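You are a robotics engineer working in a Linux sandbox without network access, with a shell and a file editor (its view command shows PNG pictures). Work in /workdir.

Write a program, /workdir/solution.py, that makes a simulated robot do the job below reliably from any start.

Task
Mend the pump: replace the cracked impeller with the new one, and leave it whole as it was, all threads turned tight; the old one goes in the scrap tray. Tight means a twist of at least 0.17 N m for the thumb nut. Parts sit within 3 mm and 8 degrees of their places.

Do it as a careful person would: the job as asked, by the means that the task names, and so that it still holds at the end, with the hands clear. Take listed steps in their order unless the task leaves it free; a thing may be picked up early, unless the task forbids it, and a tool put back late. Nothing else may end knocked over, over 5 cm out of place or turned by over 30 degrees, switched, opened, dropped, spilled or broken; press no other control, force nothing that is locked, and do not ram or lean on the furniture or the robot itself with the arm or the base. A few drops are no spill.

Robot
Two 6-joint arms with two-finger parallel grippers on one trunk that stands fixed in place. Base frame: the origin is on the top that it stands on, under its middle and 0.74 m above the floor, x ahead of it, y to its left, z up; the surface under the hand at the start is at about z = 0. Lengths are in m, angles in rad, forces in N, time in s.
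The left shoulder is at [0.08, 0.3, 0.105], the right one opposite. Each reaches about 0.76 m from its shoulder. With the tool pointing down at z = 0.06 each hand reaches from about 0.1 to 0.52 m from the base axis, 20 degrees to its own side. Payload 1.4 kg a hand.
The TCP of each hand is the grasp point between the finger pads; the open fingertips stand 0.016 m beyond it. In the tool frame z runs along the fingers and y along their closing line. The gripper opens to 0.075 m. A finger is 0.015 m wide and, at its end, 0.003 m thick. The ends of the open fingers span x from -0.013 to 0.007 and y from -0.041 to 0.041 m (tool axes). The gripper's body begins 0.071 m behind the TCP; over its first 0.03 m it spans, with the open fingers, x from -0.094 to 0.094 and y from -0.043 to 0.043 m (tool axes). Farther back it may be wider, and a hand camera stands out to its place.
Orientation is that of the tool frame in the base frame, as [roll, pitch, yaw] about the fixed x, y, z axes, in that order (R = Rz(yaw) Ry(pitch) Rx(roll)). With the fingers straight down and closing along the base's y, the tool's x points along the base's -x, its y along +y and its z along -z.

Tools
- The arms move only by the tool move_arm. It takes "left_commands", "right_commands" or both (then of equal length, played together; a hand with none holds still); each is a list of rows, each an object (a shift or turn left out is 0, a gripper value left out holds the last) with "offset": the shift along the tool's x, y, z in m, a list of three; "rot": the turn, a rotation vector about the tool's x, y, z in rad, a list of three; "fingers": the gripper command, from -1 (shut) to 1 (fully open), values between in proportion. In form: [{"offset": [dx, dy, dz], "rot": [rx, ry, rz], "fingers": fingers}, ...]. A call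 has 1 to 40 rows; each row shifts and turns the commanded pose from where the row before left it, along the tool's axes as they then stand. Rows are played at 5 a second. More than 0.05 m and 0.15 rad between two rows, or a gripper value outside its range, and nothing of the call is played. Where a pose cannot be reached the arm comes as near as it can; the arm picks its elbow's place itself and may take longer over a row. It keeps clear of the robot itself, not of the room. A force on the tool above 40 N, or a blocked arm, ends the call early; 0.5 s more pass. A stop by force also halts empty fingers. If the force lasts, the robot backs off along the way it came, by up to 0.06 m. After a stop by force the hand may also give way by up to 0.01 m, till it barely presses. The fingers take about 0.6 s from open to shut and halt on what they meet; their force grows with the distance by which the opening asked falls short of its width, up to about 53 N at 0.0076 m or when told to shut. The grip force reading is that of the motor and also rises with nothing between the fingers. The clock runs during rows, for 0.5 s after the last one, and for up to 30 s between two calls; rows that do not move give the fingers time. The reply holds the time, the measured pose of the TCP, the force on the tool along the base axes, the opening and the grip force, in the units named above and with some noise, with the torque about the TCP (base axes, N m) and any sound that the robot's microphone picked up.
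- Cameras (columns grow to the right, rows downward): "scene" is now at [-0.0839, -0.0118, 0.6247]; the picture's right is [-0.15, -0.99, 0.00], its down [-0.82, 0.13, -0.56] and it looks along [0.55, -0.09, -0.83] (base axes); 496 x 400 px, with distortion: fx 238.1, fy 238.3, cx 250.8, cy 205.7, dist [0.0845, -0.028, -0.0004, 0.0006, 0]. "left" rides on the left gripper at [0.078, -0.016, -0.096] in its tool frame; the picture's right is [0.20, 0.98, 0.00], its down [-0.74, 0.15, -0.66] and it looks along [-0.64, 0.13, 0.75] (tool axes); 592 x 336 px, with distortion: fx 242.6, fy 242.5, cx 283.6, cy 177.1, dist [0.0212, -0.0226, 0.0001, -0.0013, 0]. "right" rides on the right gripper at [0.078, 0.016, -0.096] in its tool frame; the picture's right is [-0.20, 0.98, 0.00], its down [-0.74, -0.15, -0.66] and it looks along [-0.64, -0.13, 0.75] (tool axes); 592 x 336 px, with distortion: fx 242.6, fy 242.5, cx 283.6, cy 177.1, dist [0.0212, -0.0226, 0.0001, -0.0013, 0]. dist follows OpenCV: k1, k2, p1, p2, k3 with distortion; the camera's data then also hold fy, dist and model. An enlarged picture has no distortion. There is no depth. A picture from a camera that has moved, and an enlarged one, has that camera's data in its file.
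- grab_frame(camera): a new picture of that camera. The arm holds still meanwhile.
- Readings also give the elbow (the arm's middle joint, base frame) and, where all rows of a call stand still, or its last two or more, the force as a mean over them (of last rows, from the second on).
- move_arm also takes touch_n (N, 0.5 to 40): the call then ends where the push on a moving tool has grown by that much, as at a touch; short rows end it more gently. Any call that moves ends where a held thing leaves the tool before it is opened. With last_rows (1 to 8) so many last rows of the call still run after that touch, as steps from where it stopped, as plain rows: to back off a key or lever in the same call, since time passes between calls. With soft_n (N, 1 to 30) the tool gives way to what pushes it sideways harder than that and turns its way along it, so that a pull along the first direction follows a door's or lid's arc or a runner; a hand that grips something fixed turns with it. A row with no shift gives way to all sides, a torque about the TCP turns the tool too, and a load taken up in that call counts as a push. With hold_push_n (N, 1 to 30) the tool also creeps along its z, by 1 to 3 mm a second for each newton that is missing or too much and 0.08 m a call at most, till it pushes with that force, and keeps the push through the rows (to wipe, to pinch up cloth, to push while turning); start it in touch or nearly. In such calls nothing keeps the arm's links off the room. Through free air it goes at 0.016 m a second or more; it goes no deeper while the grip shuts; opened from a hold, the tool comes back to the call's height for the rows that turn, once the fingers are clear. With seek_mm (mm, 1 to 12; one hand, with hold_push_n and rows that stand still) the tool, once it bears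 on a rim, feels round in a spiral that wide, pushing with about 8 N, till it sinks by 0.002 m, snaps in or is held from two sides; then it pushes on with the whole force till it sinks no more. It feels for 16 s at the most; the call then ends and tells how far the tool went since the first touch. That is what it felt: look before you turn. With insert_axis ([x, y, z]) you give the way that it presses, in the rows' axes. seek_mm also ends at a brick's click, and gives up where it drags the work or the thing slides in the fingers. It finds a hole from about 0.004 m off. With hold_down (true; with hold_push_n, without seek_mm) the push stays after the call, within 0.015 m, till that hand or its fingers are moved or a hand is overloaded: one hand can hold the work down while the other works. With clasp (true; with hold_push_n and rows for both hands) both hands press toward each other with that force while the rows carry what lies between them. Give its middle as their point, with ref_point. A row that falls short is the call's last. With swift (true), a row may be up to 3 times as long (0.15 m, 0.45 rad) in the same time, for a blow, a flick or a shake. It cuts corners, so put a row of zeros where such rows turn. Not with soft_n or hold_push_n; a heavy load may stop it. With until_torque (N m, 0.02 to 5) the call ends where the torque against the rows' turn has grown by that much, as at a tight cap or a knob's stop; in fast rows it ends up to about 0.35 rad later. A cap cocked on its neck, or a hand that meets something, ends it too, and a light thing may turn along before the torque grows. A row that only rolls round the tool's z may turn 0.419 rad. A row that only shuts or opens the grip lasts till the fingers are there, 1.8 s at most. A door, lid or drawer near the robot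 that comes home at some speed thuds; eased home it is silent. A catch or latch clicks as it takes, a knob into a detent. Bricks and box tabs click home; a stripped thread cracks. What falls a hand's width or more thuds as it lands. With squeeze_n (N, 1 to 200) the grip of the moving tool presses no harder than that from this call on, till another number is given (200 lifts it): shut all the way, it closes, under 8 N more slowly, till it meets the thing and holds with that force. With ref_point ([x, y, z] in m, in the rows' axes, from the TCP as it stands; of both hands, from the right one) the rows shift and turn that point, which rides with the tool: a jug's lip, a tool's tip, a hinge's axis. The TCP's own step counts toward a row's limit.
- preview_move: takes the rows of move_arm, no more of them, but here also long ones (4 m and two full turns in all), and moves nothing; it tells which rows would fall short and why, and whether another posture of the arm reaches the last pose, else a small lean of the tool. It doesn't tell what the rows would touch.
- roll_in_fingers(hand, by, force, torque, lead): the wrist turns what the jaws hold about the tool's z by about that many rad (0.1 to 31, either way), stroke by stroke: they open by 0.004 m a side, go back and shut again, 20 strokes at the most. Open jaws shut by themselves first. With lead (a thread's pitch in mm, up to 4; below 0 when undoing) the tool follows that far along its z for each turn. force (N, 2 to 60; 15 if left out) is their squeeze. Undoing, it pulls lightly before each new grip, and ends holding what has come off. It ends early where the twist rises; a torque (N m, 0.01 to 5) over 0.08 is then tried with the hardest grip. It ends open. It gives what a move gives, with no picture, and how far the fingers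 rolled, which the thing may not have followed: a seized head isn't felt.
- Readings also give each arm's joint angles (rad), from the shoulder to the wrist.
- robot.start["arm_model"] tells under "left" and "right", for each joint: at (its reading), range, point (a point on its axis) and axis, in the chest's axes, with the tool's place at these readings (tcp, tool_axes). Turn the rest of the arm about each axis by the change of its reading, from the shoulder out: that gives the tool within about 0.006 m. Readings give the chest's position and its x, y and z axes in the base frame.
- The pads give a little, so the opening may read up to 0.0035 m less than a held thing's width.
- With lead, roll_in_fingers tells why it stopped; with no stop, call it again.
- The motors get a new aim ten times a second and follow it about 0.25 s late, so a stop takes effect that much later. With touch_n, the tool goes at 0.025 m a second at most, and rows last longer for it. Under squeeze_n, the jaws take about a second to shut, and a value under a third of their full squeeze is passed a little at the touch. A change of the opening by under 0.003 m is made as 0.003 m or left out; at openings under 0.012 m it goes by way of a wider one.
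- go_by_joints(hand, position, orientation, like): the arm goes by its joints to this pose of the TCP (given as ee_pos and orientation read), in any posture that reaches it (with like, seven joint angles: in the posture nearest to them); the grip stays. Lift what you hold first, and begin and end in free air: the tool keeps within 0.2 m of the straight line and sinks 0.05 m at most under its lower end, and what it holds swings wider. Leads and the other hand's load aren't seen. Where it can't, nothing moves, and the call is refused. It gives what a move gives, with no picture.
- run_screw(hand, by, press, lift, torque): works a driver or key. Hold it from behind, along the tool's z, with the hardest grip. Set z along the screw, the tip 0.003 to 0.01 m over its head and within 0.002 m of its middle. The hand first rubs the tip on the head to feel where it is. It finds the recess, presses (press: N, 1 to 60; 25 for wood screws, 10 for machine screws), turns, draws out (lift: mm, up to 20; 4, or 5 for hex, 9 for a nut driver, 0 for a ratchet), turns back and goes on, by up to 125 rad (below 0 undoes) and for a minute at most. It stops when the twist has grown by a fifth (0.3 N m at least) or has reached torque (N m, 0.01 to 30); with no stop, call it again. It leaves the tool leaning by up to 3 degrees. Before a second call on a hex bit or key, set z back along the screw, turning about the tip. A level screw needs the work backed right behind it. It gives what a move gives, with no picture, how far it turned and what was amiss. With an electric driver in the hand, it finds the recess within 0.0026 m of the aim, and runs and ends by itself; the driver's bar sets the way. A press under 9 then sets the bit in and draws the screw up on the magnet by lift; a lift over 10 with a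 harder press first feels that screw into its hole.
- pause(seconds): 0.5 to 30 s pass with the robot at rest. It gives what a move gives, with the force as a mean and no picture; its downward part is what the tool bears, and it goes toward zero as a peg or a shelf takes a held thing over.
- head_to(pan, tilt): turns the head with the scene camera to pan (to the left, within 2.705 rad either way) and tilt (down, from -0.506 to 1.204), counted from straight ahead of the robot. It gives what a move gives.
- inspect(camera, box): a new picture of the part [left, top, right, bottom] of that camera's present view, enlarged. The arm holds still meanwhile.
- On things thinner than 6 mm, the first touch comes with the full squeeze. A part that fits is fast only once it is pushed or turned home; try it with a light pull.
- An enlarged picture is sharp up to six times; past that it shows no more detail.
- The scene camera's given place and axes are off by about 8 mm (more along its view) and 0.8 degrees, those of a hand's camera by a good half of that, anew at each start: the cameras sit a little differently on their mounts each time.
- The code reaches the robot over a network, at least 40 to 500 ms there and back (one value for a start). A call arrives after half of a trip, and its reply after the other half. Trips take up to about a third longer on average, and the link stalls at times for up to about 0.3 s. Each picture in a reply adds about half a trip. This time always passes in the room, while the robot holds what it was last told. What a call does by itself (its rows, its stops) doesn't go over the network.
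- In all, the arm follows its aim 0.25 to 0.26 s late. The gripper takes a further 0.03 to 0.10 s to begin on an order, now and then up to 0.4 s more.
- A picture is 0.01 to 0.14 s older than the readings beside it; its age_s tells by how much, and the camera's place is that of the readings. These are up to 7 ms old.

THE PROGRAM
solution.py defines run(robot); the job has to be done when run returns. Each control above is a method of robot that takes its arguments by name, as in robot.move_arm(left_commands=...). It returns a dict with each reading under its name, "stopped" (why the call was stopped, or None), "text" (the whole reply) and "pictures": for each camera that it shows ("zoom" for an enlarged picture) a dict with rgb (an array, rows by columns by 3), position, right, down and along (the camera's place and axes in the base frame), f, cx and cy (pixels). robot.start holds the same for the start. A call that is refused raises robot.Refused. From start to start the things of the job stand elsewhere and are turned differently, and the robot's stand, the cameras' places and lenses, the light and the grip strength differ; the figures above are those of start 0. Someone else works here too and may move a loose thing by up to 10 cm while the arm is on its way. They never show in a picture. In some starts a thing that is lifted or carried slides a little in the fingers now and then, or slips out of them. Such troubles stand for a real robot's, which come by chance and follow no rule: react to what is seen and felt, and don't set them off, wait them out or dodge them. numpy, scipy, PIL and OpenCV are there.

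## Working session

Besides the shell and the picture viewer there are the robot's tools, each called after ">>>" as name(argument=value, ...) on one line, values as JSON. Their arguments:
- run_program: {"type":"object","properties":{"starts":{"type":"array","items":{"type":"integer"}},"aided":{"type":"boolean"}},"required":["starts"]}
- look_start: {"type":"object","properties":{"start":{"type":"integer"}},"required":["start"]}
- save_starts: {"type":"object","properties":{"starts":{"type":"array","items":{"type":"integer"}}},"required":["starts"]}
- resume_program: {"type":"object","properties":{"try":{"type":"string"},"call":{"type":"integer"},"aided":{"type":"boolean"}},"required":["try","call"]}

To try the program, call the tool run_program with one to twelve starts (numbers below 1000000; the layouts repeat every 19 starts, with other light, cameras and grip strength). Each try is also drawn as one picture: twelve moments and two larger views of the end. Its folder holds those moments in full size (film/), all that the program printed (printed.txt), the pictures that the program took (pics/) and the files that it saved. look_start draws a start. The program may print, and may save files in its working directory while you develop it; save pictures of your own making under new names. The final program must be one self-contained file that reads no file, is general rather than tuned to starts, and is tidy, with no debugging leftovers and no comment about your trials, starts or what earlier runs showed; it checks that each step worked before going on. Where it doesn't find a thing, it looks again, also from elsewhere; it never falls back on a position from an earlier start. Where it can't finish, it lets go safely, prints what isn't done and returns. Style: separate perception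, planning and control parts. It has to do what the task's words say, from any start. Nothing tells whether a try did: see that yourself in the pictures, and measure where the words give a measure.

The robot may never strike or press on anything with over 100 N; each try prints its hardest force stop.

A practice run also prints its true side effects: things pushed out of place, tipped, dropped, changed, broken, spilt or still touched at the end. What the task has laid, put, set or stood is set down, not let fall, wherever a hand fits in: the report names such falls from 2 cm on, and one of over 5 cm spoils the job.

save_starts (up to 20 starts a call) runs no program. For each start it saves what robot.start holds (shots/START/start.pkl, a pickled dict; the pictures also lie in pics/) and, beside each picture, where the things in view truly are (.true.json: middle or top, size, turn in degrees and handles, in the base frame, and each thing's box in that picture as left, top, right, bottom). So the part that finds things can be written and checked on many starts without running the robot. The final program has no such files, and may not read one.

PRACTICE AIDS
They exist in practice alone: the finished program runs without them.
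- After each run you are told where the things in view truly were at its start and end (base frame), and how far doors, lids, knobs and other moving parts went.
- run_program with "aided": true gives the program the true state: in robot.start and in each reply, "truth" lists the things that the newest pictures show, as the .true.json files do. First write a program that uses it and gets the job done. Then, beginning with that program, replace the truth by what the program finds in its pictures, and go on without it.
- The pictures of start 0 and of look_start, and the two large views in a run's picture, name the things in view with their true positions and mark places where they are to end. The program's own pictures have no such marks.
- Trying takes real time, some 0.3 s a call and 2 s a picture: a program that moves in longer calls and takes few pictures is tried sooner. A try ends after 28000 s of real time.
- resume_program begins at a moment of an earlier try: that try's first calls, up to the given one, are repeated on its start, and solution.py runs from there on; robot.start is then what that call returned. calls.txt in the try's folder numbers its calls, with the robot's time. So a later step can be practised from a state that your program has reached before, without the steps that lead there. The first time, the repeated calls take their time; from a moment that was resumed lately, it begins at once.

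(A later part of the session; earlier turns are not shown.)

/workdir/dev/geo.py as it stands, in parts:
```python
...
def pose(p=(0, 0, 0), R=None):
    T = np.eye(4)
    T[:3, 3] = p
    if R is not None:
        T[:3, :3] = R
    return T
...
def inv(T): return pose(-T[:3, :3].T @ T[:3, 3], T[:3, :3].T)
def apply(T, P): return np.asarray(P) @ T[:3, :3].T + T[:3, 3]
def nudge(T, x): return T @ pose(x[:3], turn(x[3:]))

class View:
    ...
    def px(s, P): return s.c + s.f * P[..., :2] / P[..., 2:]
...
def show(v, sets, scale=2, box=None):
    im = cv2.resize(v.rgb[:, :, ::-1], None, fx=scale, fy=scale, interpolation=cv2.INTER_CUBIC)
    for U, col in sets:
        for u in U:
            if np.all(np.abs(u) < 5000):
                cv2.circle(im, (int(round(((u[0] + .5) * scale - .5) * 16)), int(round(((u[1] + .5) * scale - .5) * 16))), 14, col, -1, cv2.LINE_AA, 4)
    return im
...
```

View /tmp/a.png

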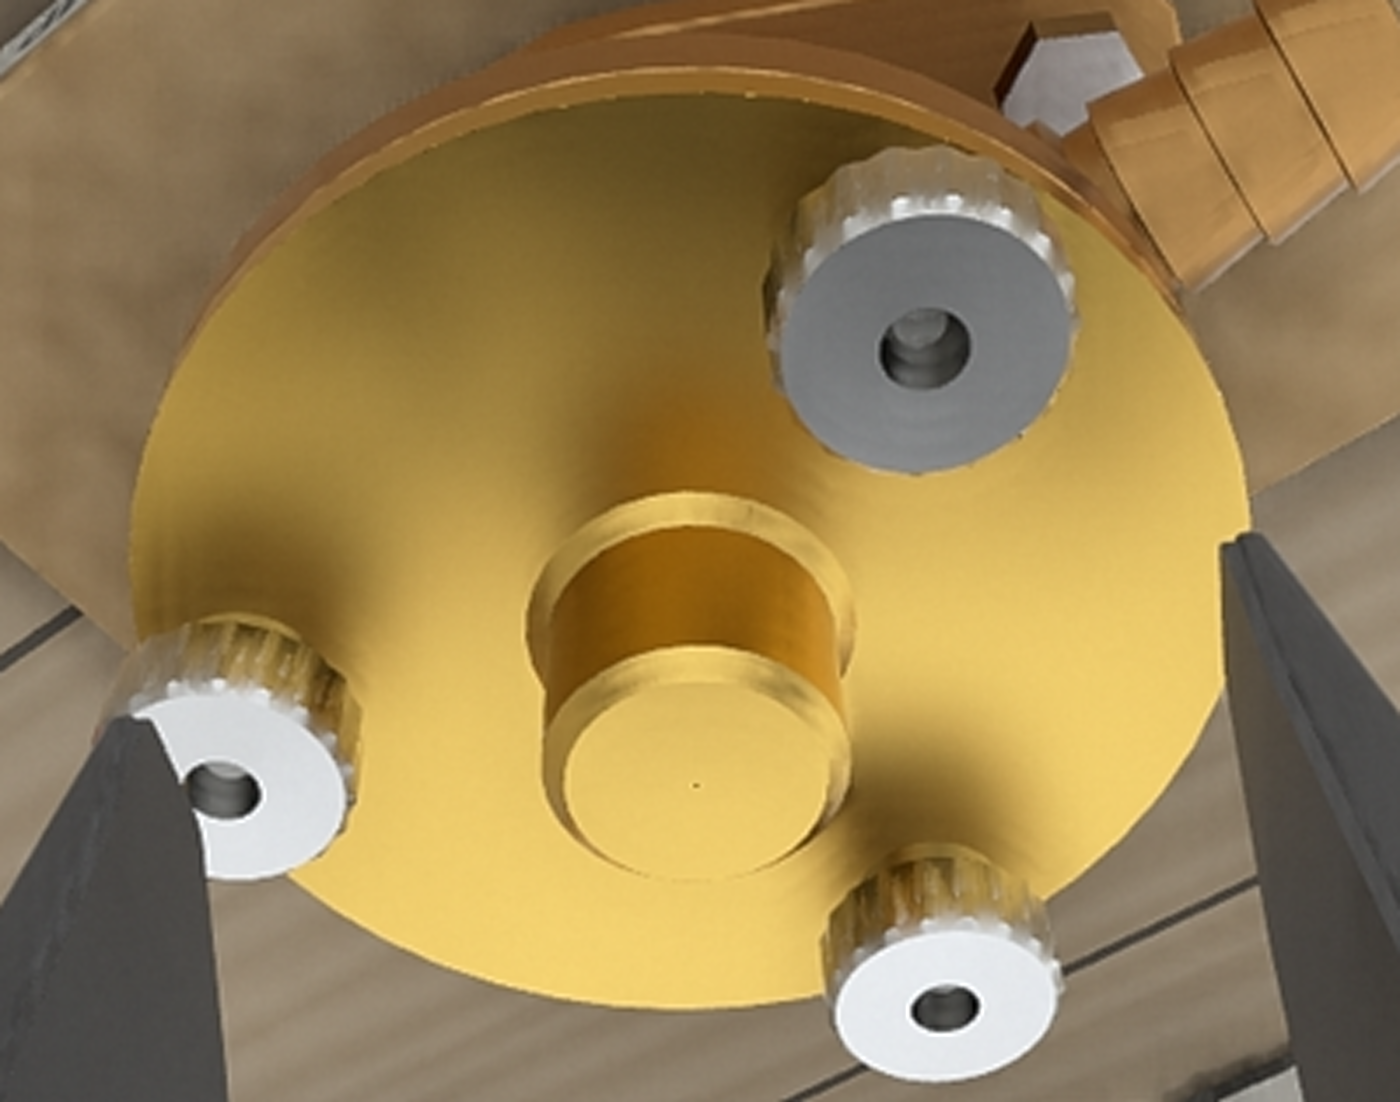

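```bash
cd /workdir; cat > dev/fit.py <<'E'
from geo import *
import geo
LIGHT = np.array([1.0, 0, 0]); YELLOW = np.array([0, 1.0, 0]); ANY = np.zeros(3)
def features(rgb, blur=0.8):
    r, g, b = np.moveaxis(np.log(cv2.GaussianBlur(rgb.astype(np.float32), (0, 0), blur) + 14), 2, 0)
    return np.dstack([(r + g + b) / 3, 0.45 * r + 0.55 * g - b, 2.0 * (r - g)]).astype(np.float32)

class Edges:
    """points, tangents, outward directions, expected inside-minus-outside contrast, facing, weight"""
    def __init__(s, P, along, out, sign, face, weight, tag):
        n = len(P)
        s.P, s.along, s.out = P, np.broadcast_to(along, (n, 3)), np.broadcast_to(out, (n, 3))
        s.sign, s.face, s.weight = np.broadcast_to(sign, (n, 3)), np.broadcast_to(face, n), np.broadcast_to(weight, n)
        s.tag = np.broadcast_to(np.array(tag, dtype='U12'), n)
def rim(x, y, z, r, n, sign=ANY, face=0, weight=1.0, tag=''):
    a = (np.arange(n) + .5) * 2 * np.pi / n
    out = np.c_[np.cos(a), np.sin(a), np.zeros(n)]
    return Edges(np.array([x, y, z]) + r * out, np.cross([0, 0, 1], out), out, sign, face, weight, tag)
def line(a, b, out, n, sign=ANY, face=0, weight=1.0, tag=''):
    a, b = np.array(a, float), np.array(b, float)
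    return Edges(a + np.outer((np.arange(n) + .5) / n, b - a), (b - a) / np.linalg.norm(b - a), np.array(out, float), sign, face, weight, tag)
def join(es):
    return Edges(*[np.concatenate([getattr(e, k) for e in es]) for k in ('P', 'along', 'out', 'sign', 'face', 'weight', 'tag')])
def pick(e, m):
    return Edges(*[getattr(e, k)[m] for k in ('P', 'along', 'out', 'sign', 'face', 'weight', 'tag')])
def hidden(P, eye, posts):
    d = eye - P
    hid = np.zeros(len(P), bool)
    for x, y, z0, z1, r in posts:
        t0, t1 = (z0 - P[:, 2]) / d[:, 2], (z1 - P[:, 2]) / d[:, 2]
        lo, hi = np.maximum(np.minimum(t0, t1), 0), np.minimum(np.maximum(t0, t1), 1)
        q = P[:, :2] - (x, y)
        t = np.clip(-(q * d[:, :2]).sum(1) / ((d[:, :2] ** 2).sum(1) + 1e-12), lo, hi)
        hid |= (hi > lo + 0.004) & (np.linalg.norm(q + t[:, None] * d[:, :2], axis=1) < r)
    return hid
def visible(v, T, e, posts, mask=None):
    eye = inv(T)[:3, 3]
    d = eye - e.P; d /= np.linalg.norm(d, axis=1, keepdims=True)
    c = (d * e.out).sum(1)
    ok = (e.face == 0) | ((e.face > 0) & (c > 0.08)) | ((e.face < 0) & (c < 0.08))
    ok &= ~hidden(e.P, eye, posts)
    C = apply(T, e.P); U = v.px(C)
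    h, w = v.rgb.shape[:2]
    ok &= (C[:, 2] > 0.02) & (U[:, 0] > 3) & (U[:, 0] < w - 4) & (U[:, 1] > 3) & (U[:, 1] < h - 4)
    if mask is not None:
        Ui = np.clip(np.round(U).astype(int), 0, (w - 1, h - 1))
        ok &= mask[Ui[:, 1], Ui[:, 0]] == 0
    return pick(e, ok)
def normals(v, T, e):
    U = v.px(apply(T, e.P))
    t = v.px(apply(T, e.P + 1e-4 * e.along)) - U
    o = v.px(apply(T, e.P + 1e-4 * e.out)) - U
    n = np.c_[t[:, 1], -t[:, 0]] / np.linalg.norm(t, axis=1, keepdims=True)
    return U, n * np.where((n * o).sum(1) < 0, -1, 1)[:, None]
def profile(v, U, n, sign, reach):
    if not hasattr(v, 'F'): v.F = features(v.rgb)
    s = np.arange(-reach - 1, reach + 1.01, 0.5)
    t = np.c_[-n[:, 1], n[:, 0]]
    pr = 0
    for k in (-1, 0, 1):
        X = (U[:, None] + s[None, :, None] * n[:, None] + k * t[:, None]).astype(np.float32)
        pr = pr + cv2.remap(v.F, X[..., 0], X[..., 1], cv2.INTER_LINEAR, borderMode=cv2.BORDER_REPLICATE) / 3
    g = pr[:, :-4] - pr[:, 4:]
    mag = np.linalg.norm(g, axis=2)
    sg = np.einsum('nsc,nc->ns', g, sign)
    return s[2:-2], np.where(np.any(sign != 0, axis=1)[:, None], np.maximum(sg, 0), mag)
def measure(v, U, n, sign, reach):
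    s, g = profile(v, U, n, sign, reach)
    peak = np.zeros_like(g, bool)
    peak[:, 1:-1] = (g[:, 1:-1] >= g[:, :-2]) & (g[:, 1:-1] > g[:, 2:])
    score = np.where(peak, np.minimum(g, 0.25) * np.exp(-(s / reach) ** 2), 0)
    k = np.clip(score.argmax(1), 1, len(s) - 2); i = np.arange(len(U))
    a, b, c = g[i, k - 1], g[i, k], g[i, k + 1]
    off = s[k] + 0.5 * np.clip(0.5 * (a - c) / np.minimum(a - 2 * b + c, -1e-6), -1, 1)
    return off, np.where(score.max(1) > 0, np.clip((b - 0.03) / 0.1, 0, 1), 0)
def refine(v, T0, e, posts, mask=None, reaches=(8, 5, 3, 2, 2), sigma=(.01, .01, .01, .1, .1, .1), T=None):
    T = T0 if T is None else T
    for reach in reaches:
        ev = visible(v, T, e, posts, mask)
        U, n = normals(v, T, ev)
        off, w = measure(v, U, n, ev.sign, reach)
        goal = U + off[:, None] * n
        for _ in range(4):
            C = apply(T, ev.P)
            r = ((goal - v.px(C)) * n).sum(1)
            gc = np.c_[n, -(n * C[:, :2]).sum(1) / C[:, 2]] * (v.f / C[:, 2:]) @ T[:3, :3]
            J = np.c_[gc, np.cross(ev.P, gc)]
            W = w * ev.weight / (1 + (r / (0.25 * reach)) ** 2) / 1.0 ** 2
            D = inv(T) @ T0
            x0 = np.r_[D[:3, 3], Rot.from_matrix(D[:3, :3]).as_rotvec()]
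            Pm = np.diag(1 / np.array(sigma) ** 2)
            H = J.T @ (W[:, None] * J) + Pm
            T = nudge(T, np.linalg.solve(H, J.T @ (W * r) + Pm @ x0))
    return T, dict(e=ev, goal=goal, n=n, w=w, r=r, H=H)
E
cat > dev/ba1.py <<'E'
import sys; sys.path.insert(0,'dev')
from fit import *
import pickle
log=[l for l in pickle.load(open('runs/005_start0/log.pkl','rb')) if l['tag']=='pump']
V=[View(l['pic']) for l in log]; Ts=pickle.load(open('/tmp/T0.pkl','rb'))
G=dict(rn=.041,zn=.092,nt=.0103,nh=.0032,kb=.014,kw=.012,kz0=.078,kz1=.095,sx=.05,sy=.073,sz=.0155,sr=.004,bx=.061,by=.085,bz=.014)
def model(g):
    N=[(g['rn']*np.cos(a),g['rn']*np.sin(a)) for a in np.radians([0,120,240])]
    es=[rim(0,0,.076,.05,120,tag='cover'),rim(0,0,.076,g['kb'],40,face=1,tag='kb'),rim(0,0,g['kz0'],g['kw'],40,-LIGHT*-1*0,face=1,tag='k0'),rim(0,0,g['kz1'],g['kw'],40,LIGHT,face=1,tag='k1')]
    for n in N: es+=[rim(*n,g['zn'],g['nt'],36,tag='nt'),rim(*n,g['zn'],g['nh'],20,-LIGHT,tag='nh')]
    for a in (1,-1):
        for b in (1,-1): es.append(rim(a*g['sx'],b*g['sy'],g['sz'],g['sr'],16,-YELLOW,tag='screw'))
        es.append(line((a*g['bx'],-.075,g['bz']),(a*g['bx'],.075,g['bz']),(a,0,0),40,face=-1,tag='bx'))
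        es.append(line((-.055,a*g['by'],g['bz']),(.055,a*g['by'],g['bz']),(0,a,0),30,face=-1,tag='by'))
    posts=[(*n,.076,.0915,.012) for n in N]+[(0,0,.078,.0945,.0118),(0,0,.06,.0755,.0498),(0,.06,.04,.06,.014),(0,-.06,.04,.06,.014),(0,.075,.04,.06,.012),(0,-.075,.04,.06,.012)]
    return join(es),posts
def fmask(v):
    f=v.rgb.astype(int);m=((f.max(2)-f.min(2)<14)&(f.max(2)<110)).astype(np.uint8)
    n,lab=cv2.connectedComponents(cv2.morphologyEx(m,cv2.MORPH_OPEN,np.ones((3,3))))
    m=np.isin(lab,[k for k in set(lab[-1]) if k]).astype(np.uint8)
    return cv2.dilate(m,np.ones((9,9)))
M=[fmask(v) for v in V]
keys=list(G)
for it,reach in enumerate((5,4,3,2,2)):
    e,posts=model(G);data=[]
    for v,T,m in zip(V,Ts,M):
        e.tag=e.tag.copy(); ev=visible(v,T,e,posts,m)
        idx=[int(np.argmin(((e.P-p)**2).sum(1))) for p in ev.P]
        U,n=normals(v,T,ev);off,w=measure(v,U,n,ev.sign,reach);data.append((idx,U+off[:,None]*n,n,w))
    def res(x):
        e,_=model(dict(zip(keys,x)));r=[]
        for i,(v,T,(idx,goal,n,w)) in enumerate(zip(V,Ts,data)):
            r.append(((v.px(apply(nudge(T,x[len(keys)+6*i:][:6]),e.P[idx]))-goal)*n).sum(1)*np.sqrt(w))
        return np.concatenate(r)
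    s=least_squares(res,np.r_[[G[k] for k in keys],np.zeros(6*len(V))],loss='cauchy',f_scale=0.5,x_scale=0.001)
    G=dict(zip(keys,s.x));Ts=[nudge(T,s.x[len(keys)+6*i:][:6]) for i,T in enumerate(Ts)]
print({k:round(x*1000,2) for k,x in G.items()},np.median(np.abs(s.fun)))
e,posts=model(G)
out=[show(v,[(v.px(apply(T,visible(v,T,e,posts,m).P)),(0,0,255))],1.6) for v,T,m in zip(V,Ts,M)]
cv2.imwrite('/tmp/a.png',np.vstack([np.hstack(out[:2]),np.hstack(out[3:5])]))
pickle.dump(Ts,open('/tmp/T1.pkl','wb'))
E
python dev/ba1.py
```

```text
{'rn': np.float64(40.99), 'zn': np.float64(91.97), 'nt': np.float64(10.59), 'nh': np.float64(3.2), 'kb': np.float64(15.09), 'kw': np.float64(12.9), 'kz0': np.float64(78.03), 'kz1': np.float64(94.62), 'sx': np.float64(50.01), 'sy': np.float64(73.09), 'sz': np.float64(16.22), 'sr': np.float64(4.13), 'bx': np.float64(62.07), 'by': np.float64(85.09), 'bz': np.float64(14.82)} 0.13062892585140531
```

View /tmp/a.png

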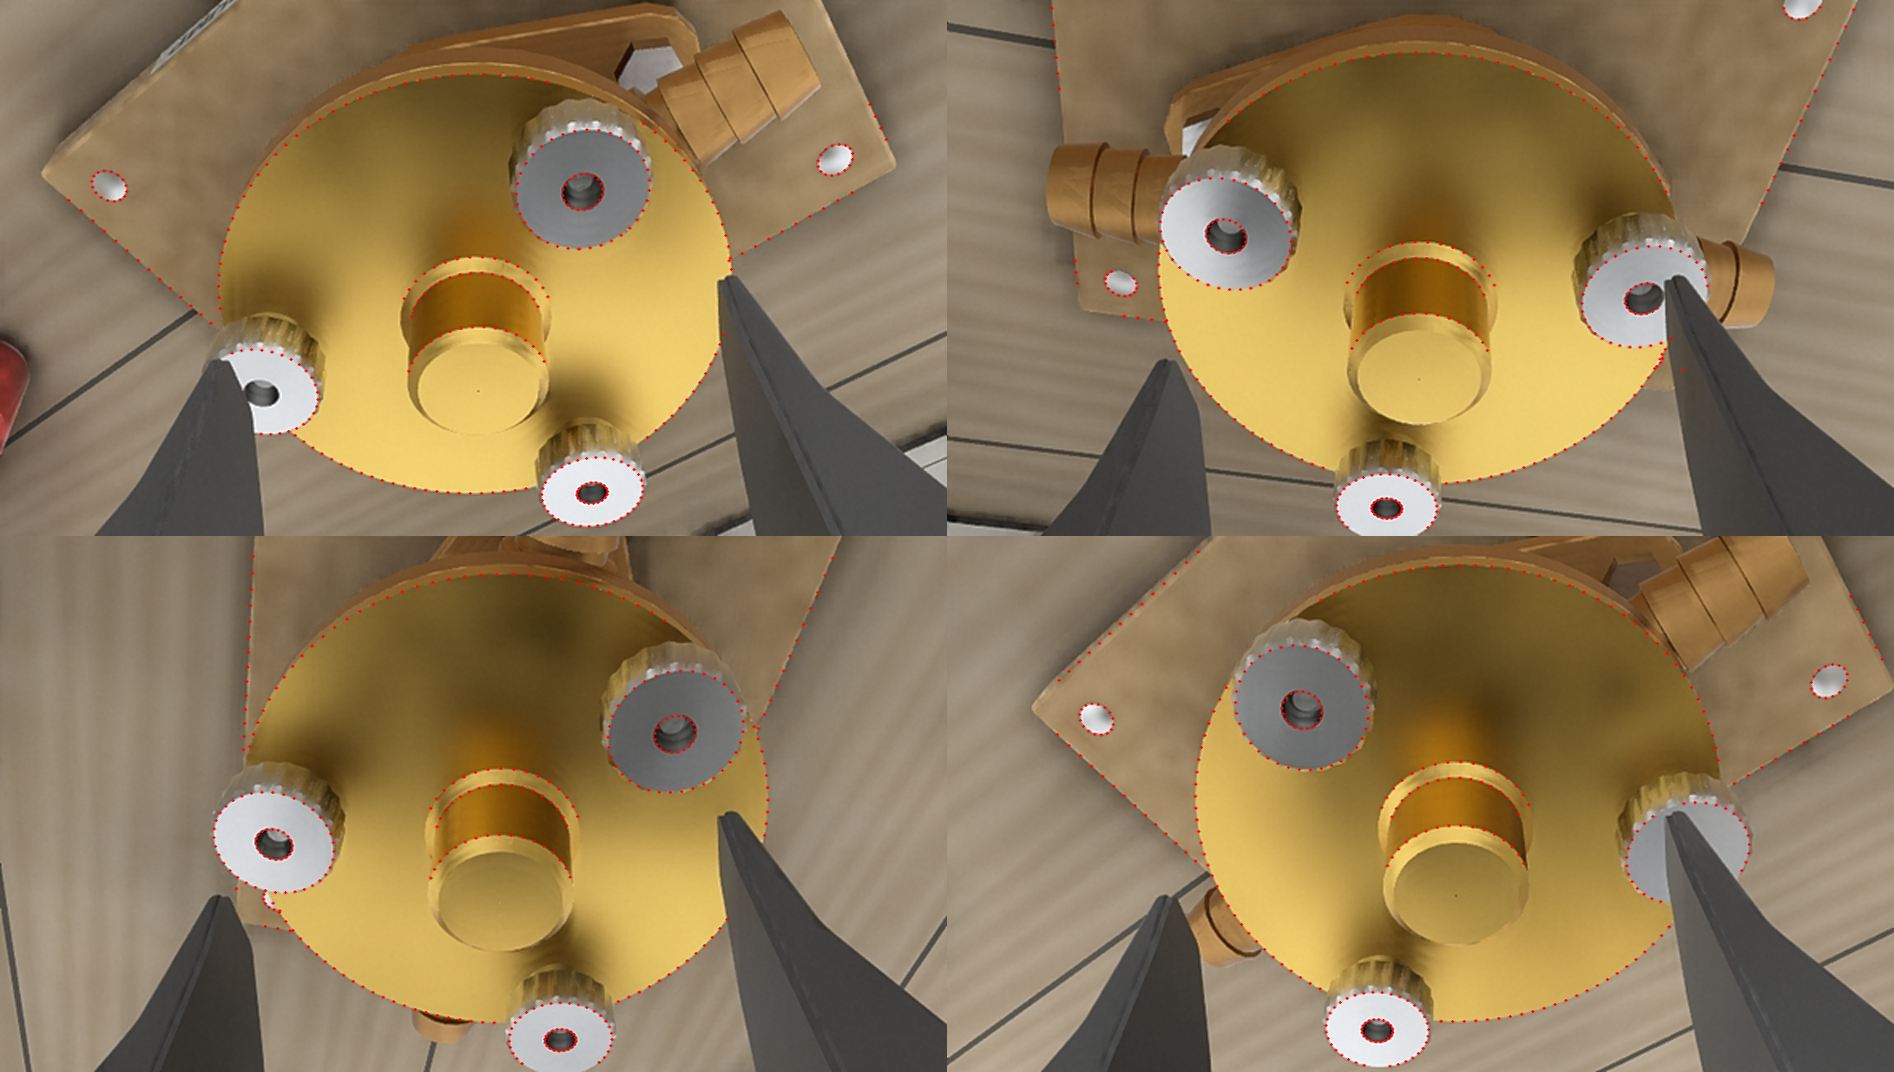

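```bash
cd /workdir
cat > dev/ba2.py <<'E'
import sys; sys.path.insert(0,'dev')
from fit import *
import pickle
log=[l for l in pickle.load(open('runs/005_start0/log.pkl','rb')) if l['tag']=='fing']
V=[View(l['pic']) for l in log]; W=[l['w'] for l in log]
Ts=[inv(v.T)@pose(l['p'],l['R']) for v,l in zip(V,log)]
for T in Ts: print(inv(T)[:3,3], Rot.from_matrix(T[:3,:3]).as_rotvec())
T=Ts[0]
# tip corners picked by hand
tips=[((72,205),(483,137)),((167,189),(378,153)),((206,183),(333,162))]
def res(x):
    r=[]
    for v,w,tp in zip(V,W,tips):
        r+=list((v.px(apply(nudge(T,np.r_[x,0,0,0]),[[.006,-w/2,.016],[.006,w/2,.016]]))-tp).ravel())
    return r
s=least_squares(res,np.zeros(3),x_scale=.001);print(s.x,np.round(s.fun,1))
T=nudge(T,np.r_[s.x,0,0,0])
out=[]
for v,w in zip(V,W):
    S=[]
    for sg in (-1,1):
        P=[[x,sg*w/2,z] for x in np.arange(-.03,.0071,.001) for z in np.arange(-.01,.0161,.002) if x>-.006-(.016-z)*.85]
        S.append((v.px(apply(T,P)),(0,0,255)))
    out.append(show(v,S,1.6))
cv2.imwrite('/tmp/a.png',np.vstack([np.hstack(out[:2]),np.hstack(out[2:4])]))
pickle.dump(T,open('/tmp/Tf.pkl','wb'))
E
python dev/ba2.py
```

```text
[ 0.0773  0.015  -0.0971] [ 0.5144  0.6329 -1.6884]
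[ 0.0774  0.0152 -0.0971] [ 0.5135  0.6339 -1.689 ]
[ 0.0771  0.015  -0.0968] [ 0.5149  0.6341 -1.689 ]
[ 0.0772  0.0149 -0.0967] [ 0.5152  0.6343 -1.6879]
[-0.0091 -0.0025  0.0044] [-0.8  0.7  0.1 -1.   0.3  0.4 -1.7  1.1  1.2 -0.3  1.  -0.8]
```

View /tmp/a.png

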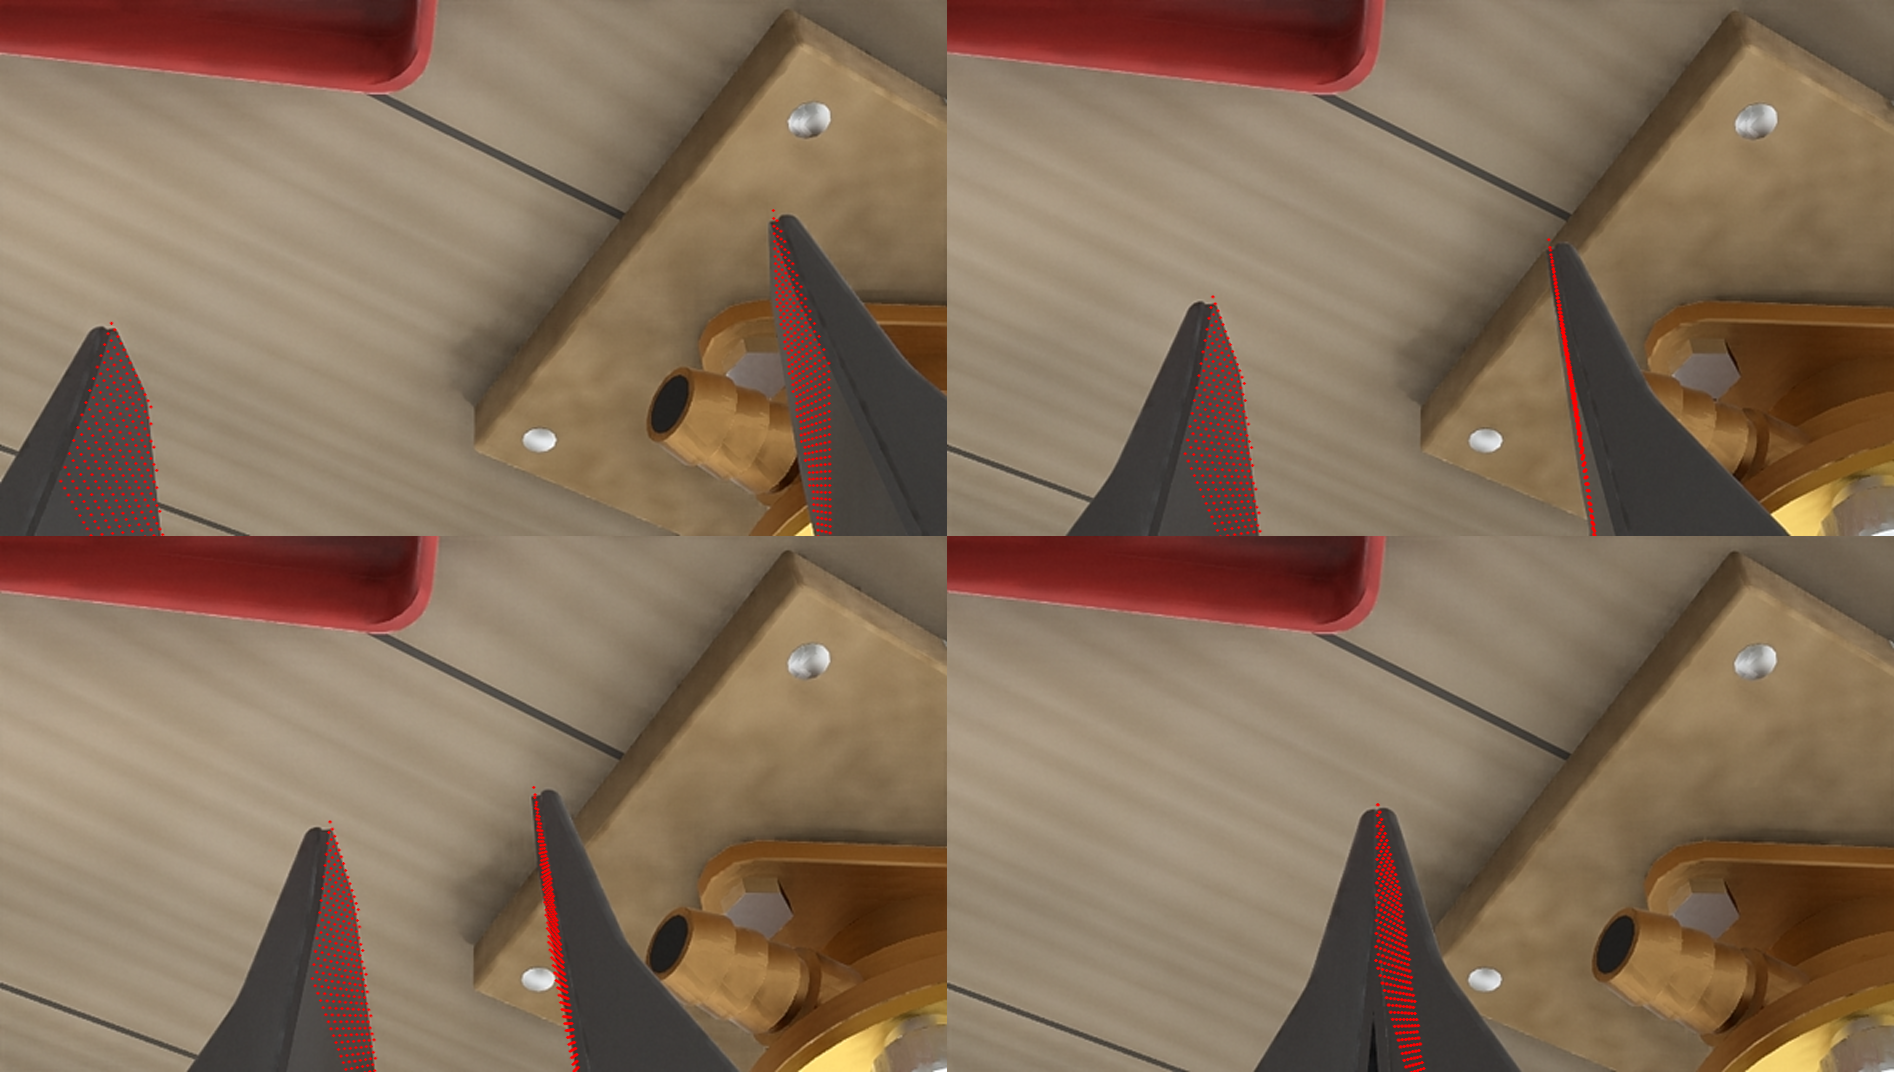

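```bash
cd /workdir; cat > dev/ba3.py <<'E'
import sys; sys.path.insert(0,'dev')
from fit import *
import pickle
log=[l for l in pickle.load(open('runs/005_start0/log.pkl','rb'))]
L=[l for l in log if l['tag']=='fing']+[l for l in log if l['tag']=='pump']+[l for l in log if l['tag']=='full']
V=[View(l['pic']) for l in L]; W=[l['w'] for l in L]
T=pickle.load(open('/tmp/Tf.pkl','rb'))
G=dict(xb=-.0055,sl=.85,t0=.0025,t1=.0078,t2=.026,zk=-.0035,yi=0.,zt=.016)
def model(g,w,eye):
    es=[]
    for s in (-1,1):
        y=s*(w/2+g['yi'])
        if s*(y-eye[1])>0.008:
            es.append(line((.005,y,g['zt']),(-.004,y,g['zt']),(0,0,1),12,-LIGHT*0,tag='tip'))
            es.append(line((g['xb']-.003*g['sl'],y,.013),(g['xb']-.036*g['sl'],y,-.02),(-1,0,1),30,-LIGHT*0,tag='slant'))
        y=s*w/2
        a=np.array((.007,y+s*g['t0'],.016));b=np.array((.007,y+s*g['t1'],g['zk']));c=np.array((.007,y+s*g['t2'],-.03))
        es.append(line(a+.1*(b-a),a+.85*(b-a),(0,s,0),16,tag='o1'));es.append(line(b+.15*(c-b),c,(0,s,0),16,tag='o2'))
        es.append(line((.006,y+s*.0008,.016),(.006,y+s*.0018,.016),(0,0,1),4,tag='end'))
    return join(es)
keys=list(G);eye=inv(T)[:3,3]
for it,reach in enumerate((8,6,4,3,2,2)):
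    data=[]
    for v,w in zip(V,W):
        e=model(G,w,eye);U,n=normals(v,T,e);off,ww=measure(v,U,n,e.sign,reach if v.f>300 else max(2,reach//2))
        ww*=(U[:,1]<330)&(U[:,0]>4)&(U[:,0]<588);data.append((U+off[:,None]*n,n,ww))
    def res(x):
        r=[];T2=nudge(T,x[-6:])
        for v,w,(goal,n,ww) in zip(V,W,data):
            e=model(dict(zip(keys,x)),w,eye);r.append(((v.px(apply(T2,e.P))-goal)*n).sum(1)*np.sqrt(ww))
        r.append([(x[keys.index('zt')]-.016)*1e3,(x[keys.index('xb')]+.0055)*3e2])
        return np.concatenate(r+[x[-3:]*300])
    s=least_squares(res,np.r_[[G[k] for k in keys],np.zeros(6)],loss='cauchy',f_scale=0.5,x_scale=0.001)
    G=dict(zip(keys,s.x));T=nudge(T,s.x[-6:])
print({k:round(float(x)*1000,2) for k,x in G.items()},np.median(np.abs(s.fun)),inv(T)[:3,3],Rot.from_matrix(T[:3,:3]).as_rotvec())
out=[show(v,[(v.px(apply(T,model(G,w,eye).P)),(0,0,255))],1.6) for v,w in zip(V,W)]
cv2.imwrite('/tmp/a.png',np.vstack([np.hstack([out[0],out[2]]),np.hstack([out[3],out[-1][:536]])]))
pickle.dump((T,G),open('/tmp/Tf2.pkl','wb'))
# roll-axis check: tool pose in pump frame vs readings
Ts=pickle.load(open('/tmp/T1.pkl','rb'))
for l,Tc in zip([l for l in log if l['tag']=='pump'],Ts):
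    Tt=pose([.33,-.048,0])@inv(Tc)@T
    print('true-read',(Tt[:3,3]-l['p'])*1000,np.degrees(Rot.from_matrix(Tt[:3,:3]@l['R'].T).as_rotvec()),l['q'])
E
python dev/ba3.py
```

```text
{'xb': -4.75, 'sl': 704.56, 't0': 2.41, 't1': 5.19, 't2': 26.21, 'zk': 0.57, 'yi': -0.03, 'zt': 15.0} 0.10205487181779492 [ 0.088   0.0168 -0.1034] [ 0.5192  0.6287 -1.6793]
true-read [ 0.0179  2.8407 -1.5119] [-0.4149 -2.0343  0.4875] [0.693 0.419 1.3   1.422 1.571 1.14 ]
true-read [ 0.6895  4.1805 -1.643 ] [-0.4249 -2.2426  0.3934] [0.728 0.475 1.223 1.44  1.573 0.374]
true-read [ 0.0026  4.9763 -1.4935] [-0.3673 -2.3302  0.4662] [ 0.778  0.49   1.218  1.449  1.573 -0.375]
true-read [-1.2701  5.5454 -0.6302] [-0.2968 -2.2527  0.6921] [ 0.808  0.417  1.306  1.417  1.571 -1.141]
true-read [-2.7772  6.2354  1.3352] [-0.0391 -2.4341  0.6443] [ 0.817  0.344  1.412  1.388  1.569 -1.838]
```

View /tmp/a.png

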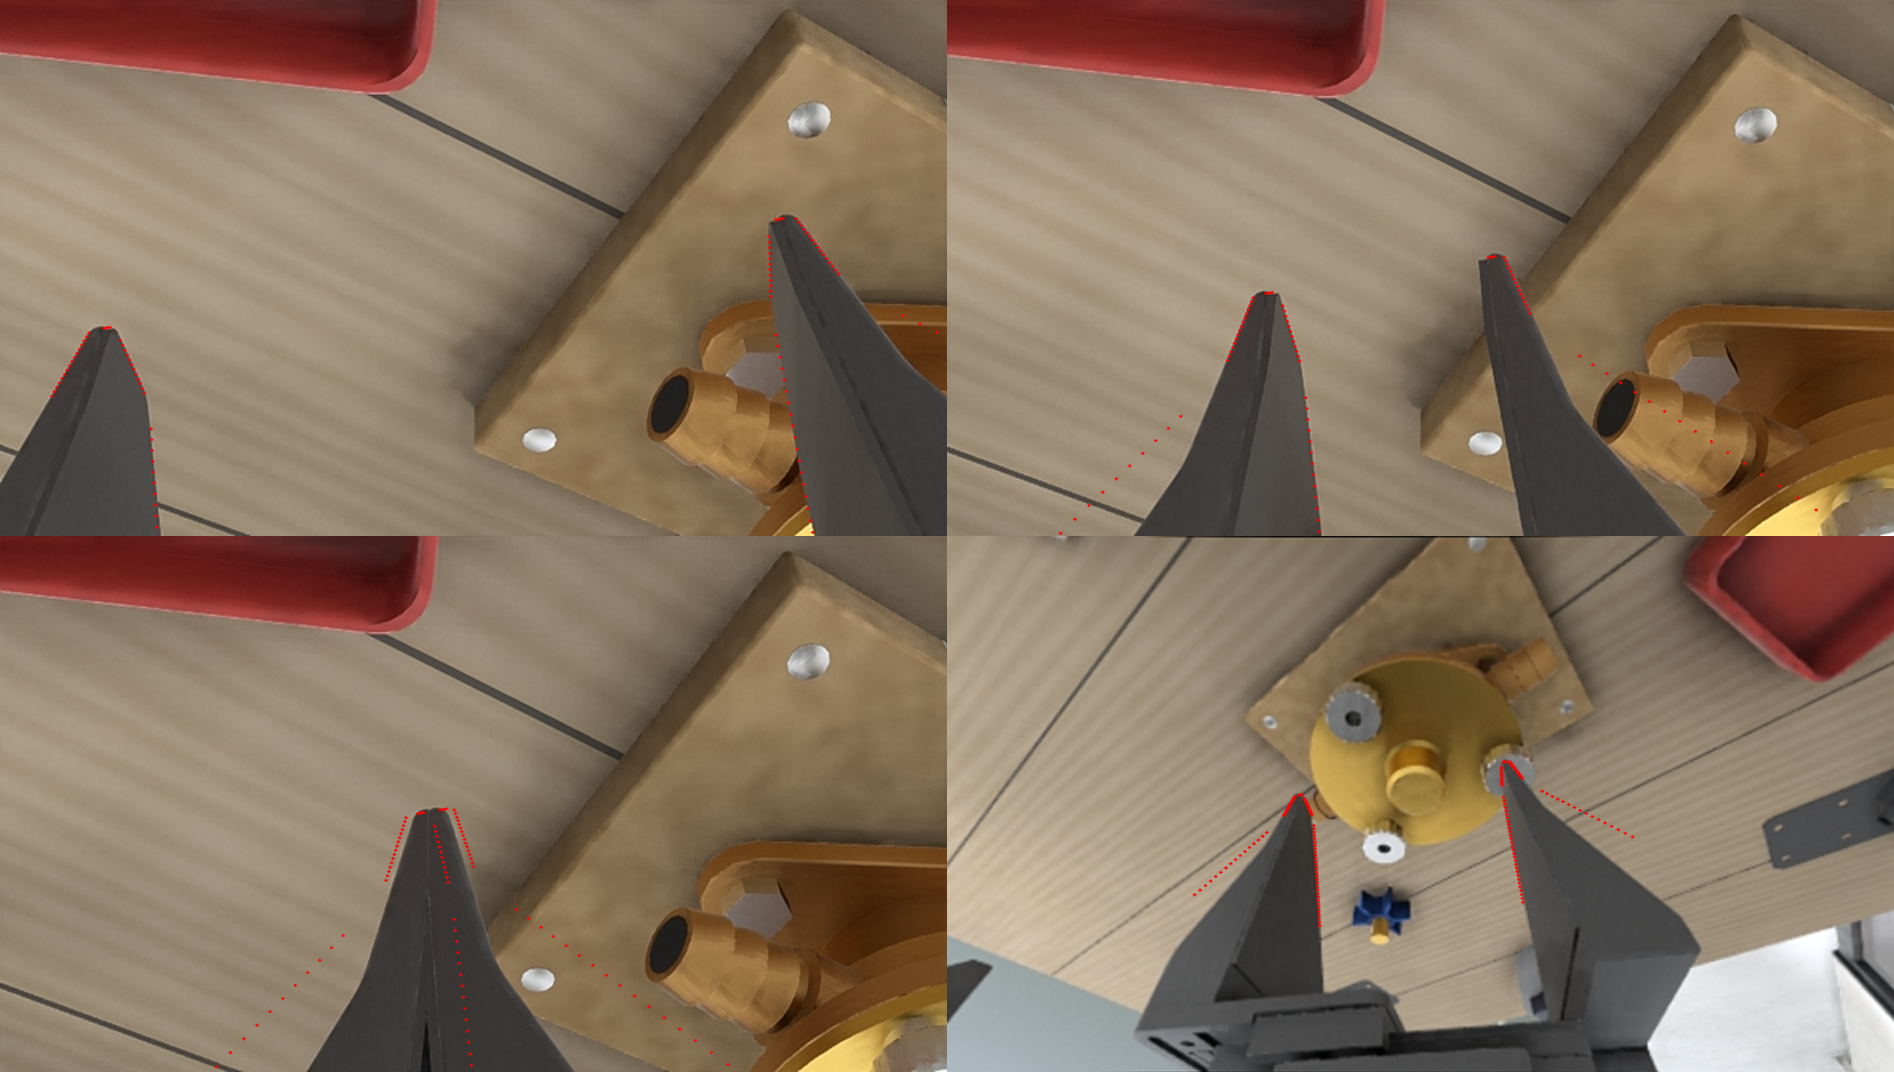

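```bash
cd /workdir; sed -i "s/^L=\[l for l in log if l\['tag'\]=='fing'\]/L=[l for l in log if l['tag']=='fing'][:3]/; s/t0=.0025,t1=.0078,t2=.026,zk=-.0035/t0=.0024,t1=.0068,t2=.0165,zk=-.009/; s/sl=.85/sl=.72/; s/-.016)\*1e3,(x\[keys.index('xb')\]+.0055)\*3e2/-.016)*1e5,(x[keys.index('zk')]+.009)*3e2/; s/enumerate((8,6,4,3,2,2))/enumerate((14,10,6,4,3,2,2))/" dev/ba3.py; python dev/ba3.py
```

```text
{'xb': -6.41, 'sl': 684.24, 't0': 2.37, 't1': 7.37, 't2': 14.88, 'zk': -11.96, 'yi': 0.11, 'zt': 16.0} 0.18974465925252126 [ 0.0876  0.0169 -0.1031] [ 0.5177  0.6276 -1.6797]
true-read [-0.2168  2.9115 -1.0316] [-0.4508 -2.1176  0.4954] [0.693 0.419 1.3   1.422 1.571 1.14 ]
true-read [ 0.4687  4.0746 -1.1625] [-0.3904 -2.3263  0.4027] [0.728 0.475 1.223 1.44  1.573 0.374]
true-read [-0.0739  4.7665 -1.0026] [-0.2832 -2.3634  0.4759] [ 0.778  0.49   1.218  1.449  1.573 -0.375]
true-read [-1.1754  5.3499 -0.1366] [-0.2143 -2.2156  0.7021] [ 0.808  0.417  1.306  1.417  1.571 -1.141]
true-read [-2.5825  6.1597  1.8324] [-0.0004 -2.3522  0.6534] [ 0.817  0.344  1.412  1.388  1.569 -1.838]
```

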